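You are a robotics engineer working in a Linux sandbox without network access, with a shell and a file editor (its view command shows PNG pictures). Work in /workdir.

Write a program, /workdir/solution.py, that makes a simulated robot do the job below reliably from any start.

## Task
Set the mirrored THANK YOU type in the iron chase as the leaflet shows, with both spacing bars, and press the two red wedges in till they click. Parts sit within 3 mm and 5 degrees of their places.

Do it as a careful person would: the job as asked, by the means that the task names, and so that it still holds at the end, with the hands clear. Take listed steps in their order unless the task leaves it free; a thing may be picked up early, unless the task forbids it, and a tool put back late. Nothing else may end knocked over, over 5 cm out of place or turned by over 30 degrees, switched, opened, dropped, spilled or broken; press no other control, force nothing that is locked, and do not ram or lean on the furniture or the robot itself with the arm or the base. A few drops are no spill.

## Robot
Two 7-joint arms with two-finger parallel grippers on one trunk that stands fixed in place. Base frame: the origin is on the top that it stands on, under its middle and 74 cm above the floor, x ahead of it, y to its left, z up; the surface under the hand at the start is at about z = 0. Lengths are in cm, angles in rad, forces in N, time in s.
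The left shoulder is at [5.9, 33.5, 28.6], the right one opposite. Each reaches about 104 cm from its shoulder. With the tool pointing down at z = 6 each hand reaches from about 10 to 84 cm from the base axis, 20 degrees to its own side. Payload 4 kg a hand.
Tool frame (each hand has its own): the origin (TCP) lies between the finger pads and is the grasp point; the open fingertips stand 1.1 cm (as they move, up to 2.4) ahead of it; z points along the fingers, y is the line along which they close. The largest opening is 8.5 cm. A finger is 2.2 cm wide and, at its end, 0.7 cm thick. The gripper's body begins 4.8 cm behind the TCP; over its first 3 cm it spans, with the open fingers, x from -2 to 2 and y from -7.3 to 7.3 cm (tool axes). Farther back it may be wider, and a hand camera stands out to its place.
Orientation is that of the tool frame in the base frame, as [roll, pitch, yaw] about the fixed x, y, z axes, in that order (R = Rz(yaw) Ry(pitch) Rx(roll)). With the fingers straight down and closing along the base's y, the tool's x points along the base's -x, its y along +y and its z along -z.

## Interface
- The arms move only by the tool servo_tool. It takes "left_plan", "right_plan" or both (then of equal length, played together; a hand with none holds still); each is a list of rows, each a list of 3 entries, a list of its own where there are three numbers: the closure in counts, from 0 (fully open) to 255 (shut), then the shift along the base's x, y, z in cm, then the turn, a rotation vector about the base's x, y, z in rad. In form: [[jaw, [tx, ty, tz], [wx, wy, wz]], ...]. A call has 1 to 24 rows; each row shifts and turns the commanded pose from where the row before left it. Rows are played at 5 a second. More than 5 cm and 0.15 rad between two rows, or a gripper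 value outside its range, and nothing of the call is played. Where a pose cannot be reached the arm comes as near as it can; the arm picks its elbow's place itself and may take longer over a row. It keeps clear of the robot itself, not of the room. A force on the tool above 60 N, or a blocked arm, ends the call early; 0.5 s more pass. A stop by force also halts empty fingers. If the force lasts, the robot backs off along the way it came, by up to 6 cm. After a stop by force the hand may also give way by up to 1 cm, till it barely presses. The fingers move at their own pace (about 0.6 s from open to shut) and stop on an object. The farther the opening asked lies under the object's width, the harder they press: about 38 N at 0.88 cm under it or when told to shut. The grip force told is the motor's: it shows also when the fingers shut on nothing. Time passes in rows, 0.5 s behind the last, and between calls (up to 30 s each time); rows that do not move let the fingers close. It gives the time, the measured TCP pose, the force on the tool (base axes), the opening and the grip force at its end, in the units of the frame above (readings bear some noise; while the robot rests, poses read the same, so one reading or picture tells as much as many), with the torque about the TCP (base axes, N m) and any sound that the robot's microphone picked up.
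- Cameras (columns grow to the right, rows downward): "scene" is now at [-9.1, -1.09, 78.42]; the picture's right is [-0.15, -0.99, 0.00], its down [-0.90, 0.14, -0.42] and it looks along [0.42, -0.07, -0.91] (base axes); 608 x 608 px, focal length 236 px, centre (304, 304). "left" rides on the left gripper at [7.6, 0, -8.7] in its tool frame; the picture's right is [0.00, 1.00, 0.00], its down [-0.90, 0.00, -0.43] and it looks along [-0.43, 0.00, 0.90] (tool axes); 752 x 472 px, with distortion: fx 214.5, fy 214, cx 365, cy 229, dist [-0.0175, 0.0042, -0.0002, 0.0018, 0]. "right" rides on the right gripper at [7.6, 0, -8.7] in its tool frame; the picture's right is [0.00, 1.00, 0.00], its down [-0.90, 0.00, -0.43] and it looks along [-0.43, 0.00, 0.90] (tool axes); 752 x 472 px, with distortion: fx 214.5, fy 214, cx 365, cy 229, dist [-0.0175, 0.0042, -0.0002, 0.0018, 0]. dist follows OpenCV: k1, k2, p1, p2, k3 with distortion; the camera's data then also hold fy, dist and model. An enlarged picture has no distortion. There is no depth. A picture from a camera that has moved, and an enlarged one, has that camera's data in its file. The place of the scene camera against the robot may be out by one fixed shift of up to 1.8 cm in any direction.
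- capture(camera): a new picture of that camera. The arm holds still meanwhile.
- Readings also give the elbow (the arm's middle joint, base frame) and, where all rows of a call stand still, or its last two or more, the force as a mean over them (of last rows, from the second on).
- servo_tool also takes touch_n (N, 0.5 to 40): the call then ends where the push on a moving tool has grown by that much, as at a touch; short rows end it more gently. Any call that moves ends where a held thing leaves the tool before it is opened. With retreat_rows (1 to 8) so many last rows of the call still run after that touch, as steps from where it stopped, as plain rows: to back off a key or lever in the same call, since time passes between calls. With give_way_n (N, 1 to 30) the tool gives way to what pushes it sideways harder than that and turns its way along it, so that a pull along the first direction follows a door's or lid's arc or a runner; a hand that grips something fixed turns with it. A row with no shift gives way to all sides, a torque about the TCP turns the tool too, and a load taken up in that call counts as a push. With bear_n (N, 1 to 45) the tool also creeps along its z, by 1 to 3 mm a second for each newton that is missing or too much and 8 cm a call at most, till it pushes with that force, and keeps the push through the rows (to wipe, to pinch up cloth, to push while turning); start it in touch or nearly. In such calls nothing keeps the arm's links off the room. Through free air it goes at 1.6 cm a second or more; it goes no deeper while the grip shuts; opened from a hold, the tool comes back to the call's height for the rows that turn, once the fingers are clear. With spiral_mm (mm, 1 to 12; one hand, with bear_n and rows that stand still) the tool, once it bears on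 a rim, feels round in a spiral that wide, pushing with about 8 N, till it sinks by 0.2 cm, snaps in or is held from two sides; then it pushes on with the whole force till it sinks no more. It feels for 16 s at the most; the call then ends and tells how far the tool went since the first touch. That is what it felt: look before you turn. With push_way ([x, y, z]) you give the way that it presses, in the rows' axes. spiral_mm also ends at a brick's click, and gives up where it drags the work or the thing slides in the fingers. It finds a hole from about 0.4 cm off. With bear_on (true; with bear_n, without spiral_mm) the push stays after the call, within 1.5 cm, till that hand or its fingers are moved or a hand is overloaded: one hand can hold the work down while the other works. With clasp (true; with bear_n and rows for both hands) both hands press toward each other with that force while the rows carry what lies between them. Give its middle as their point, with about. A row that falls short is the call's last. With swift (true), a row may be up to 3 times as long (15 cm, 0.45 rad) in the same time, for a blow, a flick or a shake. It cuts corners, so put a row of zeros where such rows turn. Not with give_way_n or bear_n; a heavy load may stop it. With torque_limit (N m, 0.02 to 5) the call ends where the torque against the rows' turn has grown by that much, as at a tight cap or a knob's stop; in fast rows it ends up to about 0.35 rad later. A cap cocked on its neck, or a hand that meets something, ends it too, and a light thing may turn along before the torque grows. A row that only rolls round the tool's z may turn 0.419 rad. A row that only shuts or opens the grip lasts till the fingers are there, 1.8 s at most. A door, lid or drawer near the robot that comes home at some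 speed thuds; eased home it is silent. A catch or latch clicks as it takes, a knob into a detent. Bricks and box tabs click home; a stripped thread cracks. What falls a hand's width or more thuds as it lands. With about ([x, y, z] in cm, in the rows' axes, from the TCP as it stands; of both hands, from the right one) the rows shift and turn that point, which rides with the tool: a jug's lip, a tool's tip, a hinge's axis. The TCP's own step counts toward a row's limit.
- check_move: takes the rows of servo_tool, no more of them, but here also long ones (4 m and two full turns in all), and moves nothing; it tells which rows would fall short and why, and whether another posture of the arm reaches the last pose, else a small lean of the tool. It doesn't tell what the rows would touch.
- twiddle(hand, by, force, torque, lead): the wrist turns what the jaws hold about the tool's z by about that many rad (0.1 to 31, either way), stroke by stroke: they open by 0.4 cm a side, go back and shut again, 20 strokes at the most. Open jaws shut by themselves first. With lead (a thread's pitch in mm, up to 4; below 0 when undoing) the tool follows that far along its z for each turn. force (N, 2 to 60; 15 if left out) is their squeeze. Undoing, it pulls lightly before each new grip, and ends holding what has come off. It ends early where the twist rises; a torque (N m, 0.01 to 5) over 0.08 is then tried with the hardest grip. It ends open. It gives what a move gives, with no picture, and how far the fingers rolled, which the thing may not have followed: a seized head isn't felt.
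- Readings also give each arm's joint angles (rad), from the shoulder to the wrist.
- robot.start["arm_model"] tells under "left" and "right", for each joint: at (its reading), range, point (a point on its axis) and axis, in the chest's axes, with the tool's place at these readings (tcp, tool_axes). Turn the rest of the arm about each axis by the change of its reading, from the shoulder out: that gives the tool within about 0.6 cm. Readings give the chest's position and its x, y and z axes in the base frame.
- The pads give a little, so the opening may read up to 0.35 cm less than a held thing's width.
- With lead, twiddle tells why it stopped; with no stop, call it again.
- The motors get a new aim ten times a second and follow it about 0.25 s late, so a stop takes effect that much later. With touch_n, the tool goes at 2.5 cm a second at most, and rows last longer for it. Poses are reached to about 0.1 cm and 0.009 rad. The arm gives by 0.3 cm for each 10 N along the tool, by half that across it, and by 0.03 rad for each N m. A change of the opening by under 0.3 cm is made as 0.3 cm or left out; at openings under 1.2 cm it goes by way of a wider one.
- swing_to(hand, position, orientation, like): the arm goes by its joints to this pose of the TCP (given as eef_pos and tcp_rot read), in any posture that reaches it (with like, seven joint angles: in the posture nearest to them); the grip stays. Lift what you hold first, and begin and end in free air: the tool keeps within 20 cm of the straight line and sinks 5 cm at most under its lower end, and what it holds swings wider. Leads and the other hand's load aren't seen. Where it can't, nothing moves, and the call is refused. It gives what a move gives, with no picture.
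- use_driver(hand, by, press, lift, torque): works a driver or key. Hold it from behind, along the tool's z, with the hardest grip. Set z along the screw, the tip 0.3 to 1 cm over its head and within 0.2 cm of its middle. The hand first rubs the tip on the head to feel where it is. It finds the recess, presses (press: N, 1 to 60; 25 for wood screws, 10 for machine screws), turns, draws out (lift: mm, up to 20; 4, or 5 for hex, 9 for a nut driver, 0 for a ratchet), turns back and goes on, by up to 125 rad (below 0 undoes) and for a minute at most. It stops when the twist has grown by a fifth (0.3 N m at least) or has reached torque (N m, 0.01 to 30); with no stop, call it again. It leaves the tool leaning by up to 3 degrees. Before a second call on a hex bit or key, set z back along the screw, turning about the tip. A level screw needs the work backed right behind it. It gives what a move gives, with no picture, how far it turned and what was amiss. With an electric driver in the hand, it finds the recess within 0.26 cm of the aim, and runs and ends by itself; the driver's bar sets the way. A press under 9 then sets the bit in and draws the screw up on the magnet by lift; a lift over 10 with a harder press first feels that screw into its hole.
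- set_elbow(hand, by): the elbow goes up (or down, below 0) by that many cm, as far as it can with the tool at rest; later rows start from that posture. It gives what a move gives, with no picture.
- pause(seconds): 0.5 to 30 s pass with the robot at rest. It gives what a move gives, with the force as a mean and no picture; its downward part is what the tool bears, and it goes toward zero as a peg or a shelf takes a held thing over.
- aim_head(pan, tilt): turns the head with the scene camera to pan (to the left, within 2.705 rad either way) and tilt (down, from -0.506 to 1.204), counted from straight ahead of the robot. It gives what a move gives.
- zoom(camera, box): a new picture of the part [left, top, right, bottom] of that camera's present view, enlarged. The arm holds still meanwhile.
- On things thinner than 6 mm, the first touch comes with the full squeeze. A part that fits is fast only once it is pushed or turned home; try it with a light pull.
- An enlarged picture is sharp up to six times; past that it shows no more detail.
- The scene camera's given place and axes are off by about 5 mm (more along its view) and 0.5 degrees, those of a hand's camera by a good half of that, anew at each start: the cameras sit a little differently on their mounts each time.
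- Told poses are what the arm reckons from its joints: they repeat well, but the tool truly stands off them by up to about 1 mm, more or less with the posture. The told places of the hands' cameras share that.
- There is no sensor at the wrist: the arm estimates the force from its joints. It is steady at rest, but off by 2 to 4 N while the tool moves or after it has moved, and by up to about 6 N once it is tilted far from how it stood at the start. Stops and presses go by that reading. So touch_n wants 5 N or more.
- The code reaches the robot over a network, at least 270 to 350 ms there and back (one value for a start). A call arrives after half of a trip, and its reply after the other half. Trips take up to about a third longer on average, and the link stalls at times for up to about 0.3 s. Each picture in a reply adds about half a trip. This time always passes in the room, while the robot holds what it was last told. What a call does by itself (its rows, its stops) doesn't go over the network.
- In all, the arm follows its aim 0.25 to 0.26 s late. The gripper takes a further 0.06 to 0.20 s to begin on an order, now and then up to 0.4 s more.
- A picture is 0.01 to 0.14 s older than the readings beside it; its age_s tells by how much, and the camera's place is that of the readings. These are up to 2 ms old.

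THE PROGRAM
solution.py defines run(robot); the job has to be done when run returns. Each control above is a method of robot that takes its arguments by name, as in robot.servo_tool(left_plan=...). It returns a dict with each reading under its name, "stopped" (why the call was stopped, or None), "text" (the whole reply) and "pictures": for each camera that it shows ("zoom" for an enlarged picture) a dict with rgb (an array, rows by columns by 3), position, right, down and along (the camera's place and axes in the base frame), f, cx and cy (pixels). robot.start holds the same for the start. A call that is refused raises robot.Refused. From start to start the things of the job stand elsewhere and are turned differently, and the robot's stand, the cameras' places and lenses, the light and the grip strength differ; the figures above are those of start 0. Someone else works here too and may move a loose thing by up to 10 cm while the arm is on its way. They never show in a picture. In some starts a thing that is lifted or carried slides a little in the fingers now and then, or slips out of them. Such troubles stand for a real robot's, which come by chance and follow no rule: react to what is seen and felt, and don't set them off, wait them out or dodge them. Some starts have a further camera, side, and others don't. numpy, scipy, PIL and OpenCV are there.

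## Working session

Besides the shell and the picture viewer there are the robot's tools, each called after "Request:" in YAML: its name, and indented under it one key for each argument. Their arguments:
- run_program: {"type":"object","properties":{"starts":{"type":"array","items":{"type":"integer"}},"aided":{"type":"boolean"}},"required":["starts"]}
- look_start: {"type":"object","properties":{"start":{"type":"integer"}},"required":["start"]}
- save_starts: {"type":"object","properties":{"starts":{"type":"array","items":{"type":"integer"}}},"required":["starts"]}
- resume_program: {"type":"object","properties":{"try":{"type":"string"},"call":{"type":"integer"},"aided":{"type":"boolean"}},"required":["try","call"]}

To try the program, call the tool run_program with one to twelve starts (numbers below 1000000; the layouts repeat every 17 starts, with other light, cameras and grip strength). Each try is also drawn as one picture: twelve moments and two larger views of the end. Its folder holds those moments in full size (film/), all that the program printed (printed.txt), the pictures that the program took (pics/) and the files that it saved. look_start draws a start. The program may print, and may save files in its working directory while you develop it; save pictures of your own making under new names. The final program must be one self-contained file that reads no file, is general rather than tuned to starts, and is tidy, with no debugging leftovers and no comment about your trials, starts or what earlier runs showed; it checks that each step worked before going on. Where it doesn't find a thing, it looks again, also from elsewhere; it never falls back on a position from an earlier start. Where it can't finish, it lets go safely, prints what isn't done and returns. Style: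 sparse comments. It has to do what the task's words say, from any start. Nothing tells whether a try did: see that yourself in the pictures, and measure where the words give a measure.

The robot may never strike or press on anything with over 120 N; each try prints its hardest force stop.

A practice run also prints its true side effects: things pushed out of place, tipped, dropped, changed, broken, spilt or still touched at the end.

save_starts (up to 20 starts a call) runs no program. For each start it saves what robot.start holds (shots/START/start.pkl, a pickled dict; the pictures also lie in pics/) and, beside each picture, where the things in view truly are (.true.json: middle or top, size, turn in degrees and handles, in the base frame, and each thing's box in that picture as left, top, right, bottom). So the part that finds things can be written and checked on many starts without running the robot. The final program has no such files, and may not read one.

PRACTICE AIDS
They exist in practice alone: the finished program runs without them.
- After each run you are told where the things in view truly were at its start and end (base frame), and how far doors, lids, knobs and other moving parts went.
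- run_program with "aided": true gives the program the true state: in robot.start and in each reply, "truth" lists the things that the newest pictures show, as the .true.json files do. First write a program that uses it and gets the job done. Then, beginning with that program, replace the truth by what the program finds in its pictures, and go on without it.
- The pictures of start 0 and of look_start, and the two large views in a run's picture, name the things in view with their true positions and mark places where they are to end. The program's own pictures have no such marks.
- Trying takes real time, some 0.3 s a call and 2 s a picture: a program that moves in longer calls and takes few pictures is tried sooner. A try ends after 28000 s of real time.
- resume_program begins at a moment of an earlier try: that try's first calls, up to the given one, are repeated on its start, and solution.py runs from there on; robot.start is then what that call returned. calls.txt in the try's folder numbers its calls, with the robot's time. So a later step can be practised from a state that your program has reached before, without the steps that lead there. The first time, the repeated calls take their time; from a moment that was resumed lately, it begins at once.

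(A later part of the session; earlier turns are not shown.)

```bash
cd /workdir && cat src/d_table.py src/e_arm.py
```

```text
# ---------------------------------------------------------------- the table

CELL = 0.5
CORNER = np.array([-15.0, -80.0])
POSTS = np.array([[6, 33, 7.0], [6, -33, 7.0], [0, 0, 4.6]])  # the arms' bases and the head's pole: x, y, berth
CELLS = lifted(np.stack(np.meshgrid(np.arange(200), np.arange(400), indexing="ij"), -1) * CELL + CORNER, 0)


def disc(radius):
    steps = np.arange(-int(radius / CELL), int(radius / CELL) + 1) * CELL
    return (np.hypot(*np.meshgrid(steps, steps)) <= radius).astype(np.uint8)


def grown(mask, radius):
    return cv2.dilate(mask.astype(np.uint8), disc(radius)) > 0


def shrunk(mask, radius):
    return ~grown(~mask, radius)


def spread(values, kernel):
    return cv2.filter2D(values.astype(np.float32), -1, kernel.astype(np.float32) / kernel.sum())


def ring_kernel(inner, outer):
    hole = disc(inner)
    return disc(outer) - np.pad(hole, (len(disc(outer)) - len(hole)) // 2)


def peaks(response, least, apart):
    tops = (response >= cv2.dilate(response, disc(apart))) & (response > least)
    found = []
    for point in CELLS[tops][np.argsort(-response[tops])]:
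        if all(np.linalg.norm(point - other) > apart for other in found):
            found.append(point)
    return found


def footprint(points):
    mask = np.zeros(CELLS.shape[:2], np.uint8)
    index = np.int32(np.rint((points[:, :2] - CORNER) / CELL))
    return cv2.fillConvexPoly(mask, cv2.convexHull(index[:, ::-1].copy()), 1) > 0


def joined(mask, seeds):
    """The patches of a mask that reach the seeds, or its largest patch."""
    count, labels = cv2.connectedComponents(shrunk(mask, 0.5).astype(np.uint8), connectivity=4)
    votes = np.bincount(labels[seeds] if seeds.any() else labels.ravel(), minlength=count)
    votes[0] = 0
    return mask & grown((votes >= (20 if seeds.any() else max(votes.max(), 1)))[labels], 0.75)


class TableView:
    """A picture laid out on the table's plane and sorted into green top, glare and the rest."""

    def __init__(self, picture, known):
        pixels = picture.project(CELLS)
        colour = picture.sample(pixels, cv2.GaussianBlur(picture.rgb, (0, 0), 0.8))
        self.eye, self.seen = picture.eye, picture.shows(pixels)
        self.light = np.log(colour[..., 1] + 12)
        green = np.log(colour + 12) @ [-0.7, 1, -0.3]
        self.glare = self.seen & (colour.min(-1) > 205) & (colour[..., 1] > 248)
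        sample = green[known & self.seen & ~self.glare]
        level = np.clip(np.median(sample) - 0.075, -0.05, 0.07) if len(sample) > 200 else 0.06
        self.plain = self.seen & (green > level) & (colour[..., 0] < 246)

    def on_top(self, points, z):
        steep = [p for p in points if np.linalg.norm(p[:2] - self.eye[:2]) < 1.4 * self.eye[2]]
        return [on_level(p, self.eye, z) * [1, 1, 0] for p in steep]

    def spots(self, free, least):
        """Places where something small stands on the table."""
        around = ring_kernel(3.0, 5.0)
        taken = self.seen & ~self.plain & ~self.glare
        response = spread(taken, disc(1.25)) - spread(taken, around)
        response *= (spread(free, around) > 0.25) & shrunk(self.seen, 2.0)
        return self.on_top(peaks(response, least, 2.6), 1.1)

    def frames(self, free):
        """Places with a light patch inside a dark ring."""
        dark = cv2.erode(self.light.astype(np.float32), disc(0.75))
        response = spread(dark, disc(4.5)) - spread(dark, ring_kernel(6.5, 8.0))
        response *= (spread(free, ring_kernel(11.0, 14.0)) > 0.4) & (spread(self.seen, disc(8.5)) > 0.9)
        return self.on_top(peaks(response, 0.2, 6.0)[:3], 1.5)


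class Table:
    def __init__(self):
        self.top = np.zeros(CELLS.shape[:2], bool)
        self.free, self.ground = self.top, None

    @property
    def wall(self):
        """The y of the table's left edge, where a wall may rise."""
        return CELLS[shrunk(self.free, 1.0)][:, 1].max() + 1.0

    def add_overview(self, picture):
        view = TableView(picture, self.top)
        self.top = self.top | joined(view.plain | grown(shrunk(view.glare, 5.0), 5.0), self.top)
        self.mark_free(shrunk(self.top, 2.5))

    def add(self, picture):
        view = TableView(picture, self.free)
        self.mark_free(joined(view.plain | (view.glare & shrunk(self.top, 0.5)), self.free))
        return view

    def mark_free(self, mask):
        self.free, self.ground = self.free | mask, None

    def mark_taken(self, mask):
        self.free, self.ground = self.free & ~mask, None

    def heights(self, things):
        """How high the hand has to stay over each cell. Wide unknown things count as tall."""
        if self.ground is None:
            taken = grown(shrunk(~self.free & (CELLS[..., 0] > 0), 0.75), 1.0)
            wide = grown(shrunk(taken, 4.5), 6.0) & grown(taken, 1.5)
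            depth = cv2.distanceTransform(wide.astype(np.uint8), cv2.DIST_L2, 3) * CELL
            self.ground = np.maximum(7.5 * taken, wide * np.minimum(6 + 4 * depth, 29))
            self.ground[CELLS[..., 1] > self.wall - 1.5] = 99
        heights = self.ground.copy()
        for corners in things:
            cells = grown(footprint(corners), 0.5)
            heights[cells] = np.maximum(heights[cells], corners[:, 2].max() + 0.3)
        return heights


def intrusion(heights, points):
    """How deep points reach into the things on the table and the robot's own posts."""
    index = np.clip(np.rint((points[..., :2] - CORNER) / CELL).astype(int), 0, np.array(heights.shape) - 1)
    crowding = (POSTS[:, 2] - np.linalg.norm(points[..., None, :2] - POSTS[:, :2], axis=-1)).max(-1)
    crowding = np.maximum(crowding * (points[..., 2] < 42), 0).max(-1)
    return np.clip(heights[index[..., 0], index[..., 1]] - points[..., 2], 0, 10).sum(-1) + 8 * crowding ** 2 + 3 * crowding


# ---------------------------------------------------------------- the arms

POINT_DOWN = np.diag([1.0, -1.0, -1.0])
OPEN, MOST_ROWS = 8.52, 24
NEAREST, FARTHEST = 25.6, 71.8
LEAST_LEAN, LEFT_SWIVEL = 0.22, -0.42


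class Trouble(Exception):
    """A step did not work out."""


class Blocked(Trouble):
    """A move was not begun."""


def tool_pose(place, yaw, tilt=0.0):
    return pose(place, turn(UP * yaw) @ POINT_DOWN @ turn([0, tilt, 0]))


def raised(frame, by):
    return shifted(frame, UP * by)


def tip_reach(opening):
    """How far the fingertips stand ahead of the TCP; they swing on an arc."""
    return math.sqrt(5.7 ** 2 - (opening / 2 - 0.55) ** 2) - 3.26


def fingertips(opening):
    half = opening / 2
    return box((-1.1, 1.1), (-half - 0.75, -half, half, half + 0.75), (tip_reach(opening),))


def hand_points(opening):
    """Points on the hull of the fingers, the camera and the wrist, in the tool frame."""
    half = opening / 2
    wrist = [(4.8 * math.cos(a), 4.8 * math.sin(a), z) for a in np.arange(6) * math.tau / 6 for z in (-11, -21, -31)]
    return np.r_[fingertips(opening), box((-1.1, 1.1), (-half - 1.8, half + 1.8), (tip_reach(opening) - 2.5,)),
                 box((-2, 2), np.array([-1, 1]) * max(half + 3.2, 6.0), (-5.0,)),
                 box((6.5, 9.5), (-3, 0, 3), (-7.5,)), wrist]


def finger_solids(opening):
    """Convex pieces of the gripper that hide things from its camera, in the tool frame."""
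    half, tip = opening / 2, tip_reach(opening)
    solids = [box((-3.8, 3.8), (-3.8, 3.8), (-6.0, -9.0))]
    for side in (-1, 1):
        solids.append(box((-1.2, 1.2), (side * (half - 0.04), side * (half + 0.9)), (tip + 0.1, tip - 3.8)))
        solids.append(box((-0.9, 0.9), (side * half, side * (half + 1.6)), (tip - 1.5, tip - 3.8)))
        solids.append(np.r_[box((-2, 2), (side * half, side * (half + 3.2)), (tip - 3.6,)),
                            box((-2, 2), (0, side * 7.3), (-7.5,))])
    return solids


def between(first, second, share):
    spin = rotvec(second[:3, :3] @ first[:3, :3].T)
    return pose(first[:3, 3] + share * (second[:3, 3] - first[:3, 3]), turn(share * spin) @ first[:3, :3])


def thinned(poses):
    """As many of the poses as fit into one call."""
    return [poses[i] for i in np.unique(np.linspace(len(poses) - 1, 0, MOST_ROWS).round().astype(int))]


class Link:
    def __init__(self, robot):
        self.robot, self.reading, self.clicks = robot, dict(robot.start), 0

    def ask(self, control, **arguments):
        try:
            return getattr(self.robot, control)(**arguments)
        except self.robot.Refused as refusal:
            raise Trouble(str(refusal)) from None

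    def call(self, control, **arguments):
        self.reading.update(self.ask(control, **arguments))
        self.clicks += bool(re.search(r"heard:.*(snap|click)", self.reading["text"]))
        return self.reading["stopped"]

    def zoom(self, camera, region):
        return self.ask("zoom", camera=camera, box=list(region))["pictures"]["zoom"]

    def overview(self):
        return Picture(self.ask("capture", camera="scene")["pictures"]["scene"])


class Arm:
    def __init__(self, link, side):
        self.link, self.side = link, side
        model = link.robot.start["arm_model"][side]
        points = np.array(model["point"] + [model["tcp"]]) + link.reading["chest position"]
        self.shoulder = np.array([*points[0, :2], points[1, 2]])
        self.upper, self.fore, self.hand = (np.linalg.norm(points[i + 2] - points[i]) for i in (1, 3, 5))
        self.mirror = -np.sign(model["axis"][0][2])
        self.lens = Picture(link.robot.start["pictures"][side])
        self.camera = inverse(self.pose) @ self.lens.told
        self.mount, self.calibrated = np.zeros(6), False
        self.aim, self.opening = self.pose, OPEN
        self.load = None

    @property
    def pose(self):
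        reading = self.link.reading
        return pose(reading[self.side + "_eef_pos"],
                    Rotation.from_euler("xyz", reading[self.side + "_tcp_rot"]).as_matrix())

    @property
    def miss(self):
        return np.linalg.norm(self.pose[:3, 3] - self.aim[:3, 3])

    @property
    def width(self):
        return self.link.reading[self.side + "_grip_width"]

    @property
    def angles(self):
        return np.array(self.link.reading[self.side + "_joint angles"])

    def wrist(self, tool):
        return tool[:3, 3] - self.hand * tool[:3, 2] - self.shoulder

    def bearing(self, point):
        return math.atan2(point[1] - self.shoulder[1], point[0] - self.shoulder[0])

    def polar(self, radius, bearing, z):
        return np.array([self.shoulder[0] + radius * math.cos(bearing), self.shoulder[1] + radius * math.sin(bearing), z])

    def posture(self, tool):
        """The joint angles for a pose with the elbow straight up."""
        wrist = self.wrist(tool)
        azimuth = math.atan2(wrist[1], wrist[0])
        bend = math.acos((wrist @ wrist - self.upper ** 2 - self.fore ** 2) / (2 * self.upper * self.fore))
        lean = (math.atan2(math.hypot(*wrist[:2]), wrist[2])
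                - math.atan2(self.fore * math.sin(bend), self.upper + self.fore * math.cos(bend)))
        rest = (turn(UP * azimuth) @ turn([0, lean + bend, 0])).T @ tool[:3, :3]
        roll, spin = math.atan2(rest[1, 2], rest[0, 2]), math.atan2(-rest[2, 1], rest[2, 0])
        return [-self.mirror * azimuth, lean, 0, bend, -self.mirror * roll, math.acos(np.clip(rest[2, 2], -1, 1)),
                self.mirror * spin]

    def can_reach(self, tool):
        if not NEAREST <= np.linalg.norm(self.wrist(tool)) <= FARTHEST:
            return False
        azimuth, lean, _, _, roll, pitch, spin = self.posture(tool)
        return abs(azimuth) < 2.0 and lean > 0.12 and abs(roll) < 1.3 and pitch < 1.9 and abs(spin) < 2.7

    def room(self, wrist):
        """Below 1 where the wrist crowds the shoulder or the upper arm stands so upright that it may flip."""
        folded = (NEAREST + 0.5) ** 2 - wrist[2] ** 2
        upright = self.fore ** 2 - (self.upper * math.cos(LEAST_LEAN) - wrist[2]) ** 2
        return math.hypot(*wrist[:2]) / max(math.sqrt(max(folded, 0)),
                                            self.upper * math.sin(LEAST_LEAN) + math.sqrt(max(upright, 0)))

    def eased(self, tool):
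        """The pose moved toward or away from the shoulder's axis till the arm has neither to crowd nor to strain."""
        wrist = self.wrist(tool)
        most = math.sqrt(max((FARTHEST - 0.5) ** 2 - wrist[2] ** 2, 1)) / math.hypot(*wrist[:2])
        return shifted(tool, wrist * [1, 1, 0] * (min(max(1.0, 1 / self.room(wrist)), most) - 1))

    def elbow(self):
        """How far the elbow stands left of and above the line from shoulder to wrist, and how level that line is."""
        wrist = self.wrist(self.pose)
        axis = wrist / np.linalg.norm(wrist)
        level = math.hypot(*axis[:2])
        side = np.cross(UP, axis) / level
        elbow = np.array(self.link.reading[self.side + "_elbow"]) - self.shoulder
        return elbow @ side, elbow @ np.cross(axis, side), level

    def mind_elbow(self):
        """Keep the left elbow leaning away from the wall beside it, and the right one up."""
        across, over, level = self.elbow()
        by = 0.0
        if self.side == "left" and across < 0:
            if abs(math.atan2(across, over) - LEFT_SWIVEL) > 0.14:
                by = level * (math.hypot(across, over) * math.cos(LEFT_SWIVEL) - over)
        elif abs(across) > 8:
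            by = 30.0
        if abs(by) >= 0.5:
            with contextlib.suppress(Trouble):
                self.link.call("set_elbow", hand=self.side, by=round(by, 1))
            log("   elbow", round(across, 1), "by", round(by, 1), self.link.reading[self.side + "_elbow"], self.angles, level=2)  #DBG

    def tuck_elbow(self):
        """Turn the hand till the elbow has come over to the right."""
        for _ in range(3):
            if self.elbow()[0] > -2:
                self.sweep(np.array(self.route([self.aim @ pose(yaw=-0.8)])))

    def unflip(self):
        """Get out of the posture in which the shoulder is bent backward."""
        if self.angles[1] < 0:
            with contextlib.suppress(Trouble):
                self.link.call("swing_to", hand=self.side, position=self.aim[:3, 3].tolist(), like=self.posture(self.aim),
                               orientation=Rotation.from_matrix(self.aim[:3, :3]).as_euler("xyz").tolist())
            self.aim = self.pose
            log("  unflip", self.angles)  #DBG

    def coordinates(self, tool):
        wrist = self.wrist(tool)
        azimuth = math.atan2(wrist[1], wrist[0])
        axis = np.cross(-UP, tool[:3, 2])
        tilt = axis * math.acos(np.clip(-tool[2, 2], -1, 1)) / (np.linalg.norm(axis) + 1e-12)
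        spin = wrap(heading(turn(-tilt) @ tool[:3, :3]) - azimuth)
        here = np.allclose(tool[:3, :3], self.aim[:3, :3]) and gap(tool, self.aim) < 1
        if here and abs(spin) > 2.2 and spin * self.mirror * self.angles[6] > 0:
            spin -= math.copysign(math.tau, spin)
        return np.array([*wrist[:2], tool[2, 3], *tilt[:2], spin])

    def path(self, start, goal, step):
        """Poses along a straight way that bends round the shoulder and keeps the last joint off its stops."""
        first, last = self.coordinates(start), self.coordinates(goal)
        rooms = [min(1.0, self.room(self.wrist(t))) for t in (start, goal)]

        def at(share):
            x, y, z, *tilt, spin = first + share * (last - first)
            axes = turn([*tilt, 0]) @ turn(UP * (math.atan2(y, x) + spin)) @ POINT_DOWN
            rise = z - self.hand * axes[2, 2] - self.shoulder[2]
            swell = max(1.0, np.interp(share, (0, 1), rooms) / self.room((x, y, rise)))
            return pose(self.shoulder + [x * swell, y * swell, rise] + self.hand * axes[:, 2], axes)

        shares = np.linspace(0, 1, 17)
        fine = np.array([at(s) for s in shares])
        shifts = np.linalg.norm(np.diff(fine[:, :3, 3], axis=0), axis=1)
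        turns = np.linalg.norm(np.diff(fine[:, :3, :3], axis=0), axis=(1, 2)) / math.sqrt(2)
        cost = np.r_[0, np.cumsum(np.maximum(shifts / step, turns / 0.125) + 1e-9)]
        count = math.ceil(cost[-1])
        weights = np.r_[0.4, np.ones(count), 0.4] if count > 1 else np.ones(1)
        return [at(s) for s in np.interp(np.cumsum(weights) / weights.sum() * cost[-1], cost, shares)]

    def route(self, goals, step=4.0):
        poses = [self.aim]
        for goal in goals:
            poses += self.path(poses[-1], goal, step)
        return poses[1:]

    def rows(self, poses):
        """Rounded steps through the poses, and the poses that they add up to."""
        jaw = int(round(np.interp(self.opening, (0, 2.92, 3.52, 5.24, OPEN), (255, 167, 150, 100, 0))))
        rows, track = [], [self.aim]
        for goal in poses:
            last = track[-1]
            shift = np.round(goal[:3, 3] - last[:3, 3], 2)
            spin = np.round(rotvec(goal[:3, :3] @ last[:3, :3].T), 3)
            rows.append([jaw, shift.tolist(), spin.tolist()])
            track.append(pose(last[:3, 3] + shift, turn(spin) @ last[:3, :3]))
        return rows, track

    def play(self, poses, **options):
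        """Run through the poses. Gives why the arm stopped early, or None."""
        for part in np.array_split(np.array(poses), math.ceil(len(poses) / MOST_ROWS)):
            rows, track = self.rows(part)
            stopped = self.link.call("servo_tool", **{self.side + "_plan": rows}, **options)
            self.aim = track[-1]
            if stopped:
                log("   stop:", stopped[:110], self.link.reading[self.side + "_force"])  #DBG
                line = [between(a, b, s) for a, b in zip(track, track[1:]) for s in np.linspace(0, 1, 21)]
                now = self.pose
                self.aim = min(line, key=lambda p: np.linalg.norm((p - now) * [10, 10, 10, 1]))
                if self.miss > 0.4:
                    self.aim = now
                return stopped
        return None

    def move(self, *goals, step=4.0):
        self.follow(self.route(goals, step))

    def follow(self, poses):
        """Move through free air."""
        stopped = self.play(poses)
        if not stopped and self.miss > 0.1:
            self.link.call("pause", seconds=0.5)  # a stretched arm is slow to settle
        log("   miss", 10 * (self.pose[:3, 3] - self.aim[:3, 3]), self.angles, level=2 if self.miss < 0.15 else 1)  #DBG
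        if stopped or self.miss > 0.6:
            self.aim = self.pose
            raise Trouble(stopped or "the arm fell short")
        self.aim = between(self.aim, self.pose, 0.25)

    def sweep(self, poses):
        """Follow a long way in stages, as the elbow drifts while the hand turns."""
        turned = np.cumsum(np.linalg.norm(np.diff(poses[:, :3, :3], axis=0), axis=(1, 2))) / math.sqrt(2)
        for stage in np.split(poses, np.flatnonzero(np.diff(turned // 0.8)) + 1):
            self.follow(stage)
            self.mind_elbow()

    def feel(self, *goals, step=0.5, force=7.0):
        """Move till something is touched. Gives whether it was."""
        return bool(self.play(thinned(self.route(goals, step)), touch_n=force))

    def grip(self, opening):
        self.opening = min(max(opening, 0), OPEN)
        self.play([self.aim])

    def clear_of_robot(self, poses):
        try:
            reply = self.link.ask("check_move", **{self.side + "_plan": self.rows(thinned(poses))[0]})
        except Trouble:
            return False
        if "fall short" in reply["text"]: log("   check:", reply["text"][:200])  #DBG
        return "fall short" not in reply["text"]

    def look_at(self, points=None):
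        """An undistorted picture, enlarged as far as it still holds the given points."""
        size = self.lens.size
        low, high = np.zeros(2), size
        if points is not None:
            pixels = np.clip(self.lens.project(points, self.pose @ self.camera @ offset(self.mount)), 0, size)
            low, high = pixels.min(0), pixels.max(0)
        half = size / 2 * np.clip(np.max((high - low) / size), 1 / 6, 1)
        middle = np.clip((low + high) / 2, half, size - half)
        region = [int(round(v)) for v in (*(middle - half), *(middle + half))]
        picture = Picture(self.link.zoom(self.side, region))
        picture.told = self.pose @ self.camera
        picture.camera = picture.told @ offset(self.mount)
        picture.hide([carry(self.pose, s) for s in finger_solids(self.width)])
        return picture
```

```bash
cd /workdir && cat src/f_bench.py
```

```text
# ---------------------------------------------------------------- looking round and getting about

ROWS = (("K", "N", "A", "H", "T"), ("heart", "U", "O", "Y", "star"))
CARRY_Z, HIGH_Z = 4.0, 33.0
FOUND, SURE = 0.68, 0.8


class Part:
    def __init__(self, shape, frame, quality):
        self.shape, self.pose, self.quality = shape, frame, quality


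class Slot:
    """A part's place in the chase, with the lowest level that the fingertips may have there."""

    def __init__(self, shape, x, y, tips, last=False):
        self.shape, self.pose, self.tips, self.last = shape, pose((x, y, FLOOR)), tips, last
        self.done = False


def within(shape, frame, place):
    return bool(np.all(np.abs(carry(inverse(frame), place))[:2] < shape.size[:2] / 2 + 0.4))


def laid_flat(frame, z=0.0):
    return pose([*frame[:2, 3], z], yaw=heading(frame))


def settled(frame):
    """A measured pose, laid flat on the table or the chase if it is nearly so."""
    level = min((0, FLOOR, RIM), key=lambda z: abs(z - frame[2, 3]))
    return laid_flat(frame, level) if slant(frame) < 0.08 and abs(level - frame[2, 3]) < 0.4 else frame


def alike(shape, frame):
    return [frame @ pose(yaw=k * math.pi) for k in range(shape.symmetry)]


def lay_out():
    slots, y = [], HEAD_Y
    for row, tips in zip(ROWS, (RIM + 0.15, FLOOR + BAR.height + 0.15)):
        x = -INNER_X
        for name in row:
            width = BLOCKS[name].size[0]
            slots.append(Slot(BLOCKS[name], x + width / 2, y - BLOCK_DEPTH / 2, tips, name == row[-1]))
            x += width
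        slots.append(Slot(BAR, 0, y - BLOCK_DEPTH - BAR.size[1] / 2, RIM + 0.13))
        y -= BLOCK_DEPTH + BAR.size[1]
    return slots + [Slot(WEDGE, x * np.mean(NOTCH_X), (y + NOTCH_Y) / 2, FLOOR + BAR.height + 0.1) for x in (-1, 1)]


class Bench:
    """What is known of the table, and the arms' ways across it."""

    def __init__(self, robot):
        self.link = Link(robot)
        self.left, self.right = self.arms = [Arm(self.link, side) for side in ("left", "right")]
        self.table, self.slots = Table(), lay_out()
        self.chase, self.astray, self.loose, self.parked = None, False, [], None

    def contents(self, but=None):
        return [(s.shape, self.chase @ s.pose) for s in self.slots if s.done and s is not but]

    def things(self, but=None):
        things = [(p.shape, p.pose) for p in self.loose if p is not but]
        return things if self.chase is None else things + [(CHASE, self.chase)] + self.contents()

    def heights(self, but=None):
        return self.table.heights([carry(frame, shape.corners) for shape, frame in self.things(but)])

    def lacking(self, least):
        wanted = [s.shape for s in self.slots if not s.done]
        return [shape for shape in set(wanted)
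                if sum(p.shape.upright is shape and p.quality >= least for p in self.loose) < wanted.count(shape)]

    def account_for(self, shape, frame, eye):
        """A known thing no longer counts as an unknown obstacle."""
        corners = carry(frame, shape.hull(0.8))
        self.table.mark_free(footprint(np.r_[corners, on_level(corners, eye, 0)]))

    def note(self, sighting, frame):
        rivals = [p for p in self.loose
                  if within(p.shape, p.pose, frame[:3, 3]) or within(sighting.shape, frame, p.pose[:3, 3])]
        if all(p.quality < sighting.support for p in rivals):
            self.loose = [p for p in self.loose if p not in rivals] + [Part(sighting.shape, frame, sighting.support)]
            self.account_for(sighting.shape, frame, sighting.picture.eye)
            log("  found", sighting.shape.name, ps(frame), round(sighting.support, 2), "" if sighting.shape is sighting.shape.upright else f"TUMBLED {sighting.shape.size}")  #DBG

    def explained(self, place):
        things = [(p.shape, p.pose) for p in self.loose if p.quality >= SURE]
        if self.chase is not None:
            things.append((CHASE, self.chase))
        return any(within(shape, frame, place) for shape, frame in things)

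    def look_round(self, arm, least=0.47, near=None):
        """Map what a hand camera shows and make out the things in it that are not yet known."""
        view = self.table.add(arm.look_at())
        if self.chase is None:
            self.look_for_chase(arm, view)
        spots = [s for s in view.spots(self.table.free, least) if near is None or np.linalg.norm(s - near) < 16]
        while (spots := [s for s in spots if not self.explained(s)]) and (near is not None or self.lacking(SURE)):
            group = [s for s in spots if np.linalg.norm(s - spots[0]) < 0.4 * view.eye[2]]
            picture = arm.look_at(np.concatenate([s + box((-3.5, 3.5), (-3.5, 3.5), (0, 2)) for s in group]))
            for spot in (s for s in group if not self.explained(s)):
                sighting = identify(picture, spot, slack=self.slack(arm))
                if sighting and sighting.shape is BAR and not picture.holds(carry(sighting.pose, BAR.hull(3.0))):
                    if sighting.support >= 0.25 and BAR in self.lacking(SURE):
                        whole = arm.look_at(spot + box((-13, 13), (-13, 13), (0,)))
                        sighting = identify(whole, sighting.pose[:3, 3] * [1, 1, 0], slack=self.slack(arm))
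                if sighting and sighting.support >= FOUND:
                    self.note(sighting, laid_flat(sighting.pose))
            spots = [s for s in spots if not any(s is g for g in group)]

    def levels(self, place):
        return (FLOOR, RIM) if within(CHASE, self.chase, place * [1, 1, 0]) else (0,)

    def look_for_fallen(self, arm, shape, place):
        picture = arm.look_at(place + box((-10, 10), (-10, 10), (0, 3)))
        known = self.contents() + [(p.shape, p.pose) for p in self.loose if p.quality > SURE + 0.05]
        spots = warm_spots(picture, place, 9, known)
        sightings = [find_fallen(picture, shape, spot, self.levels(spot)) for spot in spots]
        if within(CHASE, self.chase, place):
            on_type = locate(picture, shape, pose(place + UP * (FLOOR + TYPE_HIGH)), 7.0, math.pi)
            if on_type.support > SURE and has_its_colour(on_type):
                sightings.append(on_type)
        sightings = [s for s in sightings if s and s.support > FOUND + 0.05
                     and all(np.linalg.norm((s.pose - frame)[:3, 3]) > 1.2 for _, frame in known)]
        if sightings:
            best = max(sightings, key=lambda s: s.support + 0.1 * (s.shape is shape))
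            self.note(best, settled(best.pose))

    def look_near(self, arm, shape, place):
        """Look round a place from up to three sides, till no part of that shape is missing."""
        for _, view in self.vantages(arm, place, 16.0)[:3] or [(0, arm.aim)]:
            self.travel(arm, view, OPEN)
            self.look_round(arm, 0.3, place)
            if shape in self.lacking(SURE + 0.05):
                self.look_for_fallen(arm, shape, place)
            if shape not in self.lacking(FOUND):
                return

    def look_for_chase(self, arm, view):
        for place in view.frames(self.table.free):
            sighting = find_chase(arm.look_at(place + box((-11, 11), (-11, 11), (0, 2))), place)
            log("  chase", sighting and (ps(sighting.pose), sighting.support))  #DBG
            if sighting and sighting.support >= FOUND + 0.05:
                self.chase = laid_flat(sighting.pose)
                self.account_for(CHASE, self.chase, view.eye)
                return

    @staticmethod
    def slack(arm):
        return ON_TABLE if arm.calibrated else ROUGH

    def outermost(self, radius, margin):
        """The bearing farthest to the left at which the left hand keeps clear of the table's edge."""
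        return math.asin(np.clip((self.table.wall - margin - self.left.shoulder[1]) / radius, -0.7, 0.96))

    def viewpoints(self):
        for radius, z, tilt, lag in ((40, 33, 0, 0), (49, 31, 0.3, 0.3), (31, 30, -0.25, 0.15)):
            first = self.outermost(radius, 16) - lag
            for arm, bearings in ((self.left, np.arange(first, -1.45, -0.55)), (self.right, (0.4 - lag, 1.0 - lag))):
                for bearing in bearings:
                    yield arm, arm.eased(tool_pose(arm.polar(radius, bearing, z), bearing, tilt))

    def survey(self, enough):
        for count, (arm, view) in enumerate(self.viewpoints()):
            if enough(count):
                return
            with contextlib.suppress(Trouble):
                self.travel(arm, view, OPEN)
                log(" view", arm.side, view[:3, 3])  #DBG
                self.look_round(arm, 0.47 if count < 6 else 0.3)
                if count in (0, 2):
                    self.table.add_overview(self.link.overview())
                if count == 0 and arm is self.left:
                    arm.tuck_elbow()

    def first_look(self):
        self.table.add_overview(Picture(self.link.robot.start["pictures"]["scene"]))
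        for arm in self.arms:
            self.look_round(arm)
        self.survey(lambda count: count >= 2 and self.chase is not None
                    and not self.lacking(SURE if count < 6 else FOUND))

    def park(self, arm):
        if self.parked is not arm:
            bearing = min(0.9, self.outermost(41, 16)) if arm is self.left else -0.6
            self.go(arm, arm.eased(tool_pose(arm.polar(41, bearing, 42), bearing)))
            if arm is self.right:
                arm.unflip()
            self.parked = arm

    def travel(self, arm, goal, opening=None):
        self.park(self.right if arm is self.left else self.left)
        if opening is not None:
            arm.opening = opening
        self.go(arm, goal)

    def go(self, arm, goal):
        """Take the clearest of a few ways to a pose, keeping a load low."""
        points = hand_points(max(arm.opening, arm.width))
        if arm.load:
            points = np.r_[points, carry(inverse(arm.load.grip), arm.load.shape.corners)]
        heights = self.heights()

        def at_least(tool, z):
            rise = max(0.0, z - carry(tool, points)[:, 2].min())
            return arm.eased(raised(tool, rise)) if rise > 0 and z > CARRY_Z else raised(tool, rise)

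        def hub(tool):
            place = np.array([np.clip(tool[0, 3], 20, 36), *tool[1:3, 3]])
            bearing, spin = arm.bearing(place), np.clip(arm.coordinates(tool)[5], -2.5, 2.5)
            radius = min(np.linalg.norm((place - arm.shoulder)[:2]), 68)
            return arm.eased(tool_pose(arm.polar(radius, bearing, place[2]), bearing + spin))

        ways = []
        for level, penalty in zip((CARRY_Z, 9.0, HIGH_Z - 2), (0, 2, 12) if arm.load else (1, 0, 3)):
            out, back = [at_least(arm.aim, min(level, 9.0))], [at_least(goal, min(level, 9.0)), goal]
            if level > 9:
                out, back = out + [at_least(arm.aim, level)], [at_least(goal, level)] + back
            for middle in ([], [hub(back[0])], [hub(out[-1])], [hub(out[-1]), hub(back[0])]):
                poses = np.array(arm.route(out + middle + back))
                swept = np.einsum("nij,pj->npi", poses[:, :3, :3], points) + poses[:, None, :3, 3]
                stretch = max(np.linalg.norm(arm.wrist(p)) for p in poses) - FARTHEST - 0.5
                cost = intrusion(heights, swept).sum() + 0.1 * len(poses) + penalty + 50 * (stretch > 0)
                ways.append((cost, poses))
        ways.sort(key=lambda way: way[0])
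        for cost, poses in ways[:6]:
            if cost < ways[0][0] + 15 and arm.clear_of_robot(poses):
                swept = np.einsum("nij,pj->npi", poses[:, :3, :3], points) + poses[:, None, :3, 3]  #DBG
                each = intrusion(heights, swept[:, :, None]); worst = np.unravel_index(each.argmax(), each.shape)  #DBG
                if each.max() > 0.5: log("   worst", round(each.max(), 1), "row", worst[0], "of", len(poses), points[worst[1]], "at", swept[worst])  #DBG
                log("   go", arm.side, goal[:3, 3], "cost", round(cost - 0.1 * len(poses), 1), "top", poses[:, 2, 3].max().round(1), level=1 if cost - 0.1 * len(poses) > 3 else 2)  #DBG
                return arm.sweep(poses)
        raise Blocked("there is no clear way")

    def vantages(self, arm, target, z):
        """For each of several headings, a pose from which the camera looks down on a place."""
        heights, points, found = self.heights(), hand_points(OPEN), []
        for spin in (0.0, 0.8, -0.8, 1.6, -1.6, 2.4, -2.4):
            yaw = arm.bearing(target) + spin
            ahead = np.array([math.cos(yaw), math.sin(yaw), 0])
            for rise, back in itertools.product((0, 4, 8, 12), (4, 0, 8)):
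                view = tool_pose(target * [1, 1, 0] - back * ahead + UP * (z + rise), yaw)
                if arm.can_reach(view) and intrusion(heights, carry(view, points)) < 1:
                    found.append((spin, view))
                    break
        return found

    def sight_chase(self, arm, reach=0.6):
        """Measure the chase from where the hand is now."""
        others = self.contents()
        if arm.load:
            others.append((arm.load.shape, arm.pose @ inverse(arm.load.grip)))
        shape = CHASE.among(self.chase, others)
        picture = arm.look_at(carry(self.chase, CHASE.hull(reach)))
        sighting = locate(picture, shape, self.chase, reach, 0.05, self.slack(arm), 0.25)
        stayed = np.abs(carry(inverse(self.chase) @ sighting.pose, CHASE.corners) - CHASE.corners)[:, :2].max() < 0.3
        log("  chase", ps(sighting.pose), round(sighting.support, 2), level=2 if sighting.support > .6 and gap(sighting.pose, self.chase) < .1 else 1)  #DBG
        self.astray = sighting.support < (0.45 if stayed or not arm.calibrated else FOUND)
        if self.astray:
            raise Trouble("the chase is not where it was")
        if arm.calibrated:
            self.chase = between(self.chase, sighting.pose, np.clip(2 * sighting.support - 1, 0.2, 0.7) if stayed else 1)
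        return sighting

    def find_chase_again(self, arm):
        """Look for the chase from above, near where it stood."""
        place = self.chase[:3, 3]
        for _, view in self.vantages(arm, place, 18.0)[:3]:
            self.travel(arm, view, OPEN)
            picture = arm.look_at(place + box((-20, 20), (-20, 20), (0,)))
            sighting = find_chase(picture, place, CHASE.among(self.chase, self.contents()), 11.0)
            log("  chase again", sighting and (ps(sighting.pose), sighting.support))  #DBG
            if sighting and sighting.support >= FOUND:
                self.chase, self.astray = laid_flat(sighting.pose), False
                return

    def calibrate(self, arm):
        """See the chase from three sides to find how the hand camera sits."""
        views = sorted(self.vantages(arm, self.chase[:3, 3], 10.0), key=lambda v: v[0])
        if len(views) < 2:
            raise Trouble("the chase is out of reach")
        sightings = []
        for index in np.unique(np.linspace(0, len(views) - 1, 3).round().astype(int)):
            self.travel(arm, views[index][1], OPEN)
            sightings.append(self.sight_chase(arm, 1.2))
        if not self.contents():
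            # From afar the empty chase looks much the same turned round.
            others = [[locate(s.picture, CHASE, s.pose @ pose(yaw=k * math.pi / 2), 0.8, 0.03, ROUGH, 0.3)
                       for s in sightings] for k in (1, 2, 3)]
            log(" headings", [round(sum(s.support for s in group), 2) for group in [sightings] + others])  #DBG
            sightings = max([sightings] + others, key=lambda group: sum(s.support for s in group))
        for _ in range(2):
            arm.mount, self.chase = fit_mount(sightings, arm.mount)
            for s in sightings:
                s.picture.camera = s.picture.told @ offset(arm.mount)
            again = [fine_fit(s.picture, s.shape, self.chase, ON_TABLE) for s in sightings]
            sightings = [new if new.edges else old for old, new in zip(sightings, again)]
        arm.calibrated = True
        log(" mount", arm.side, arm.mount * 1000, ps(self.chase), [(ps(s.pose), round(s.support, 2)) for s in sightings])  #DBG
```

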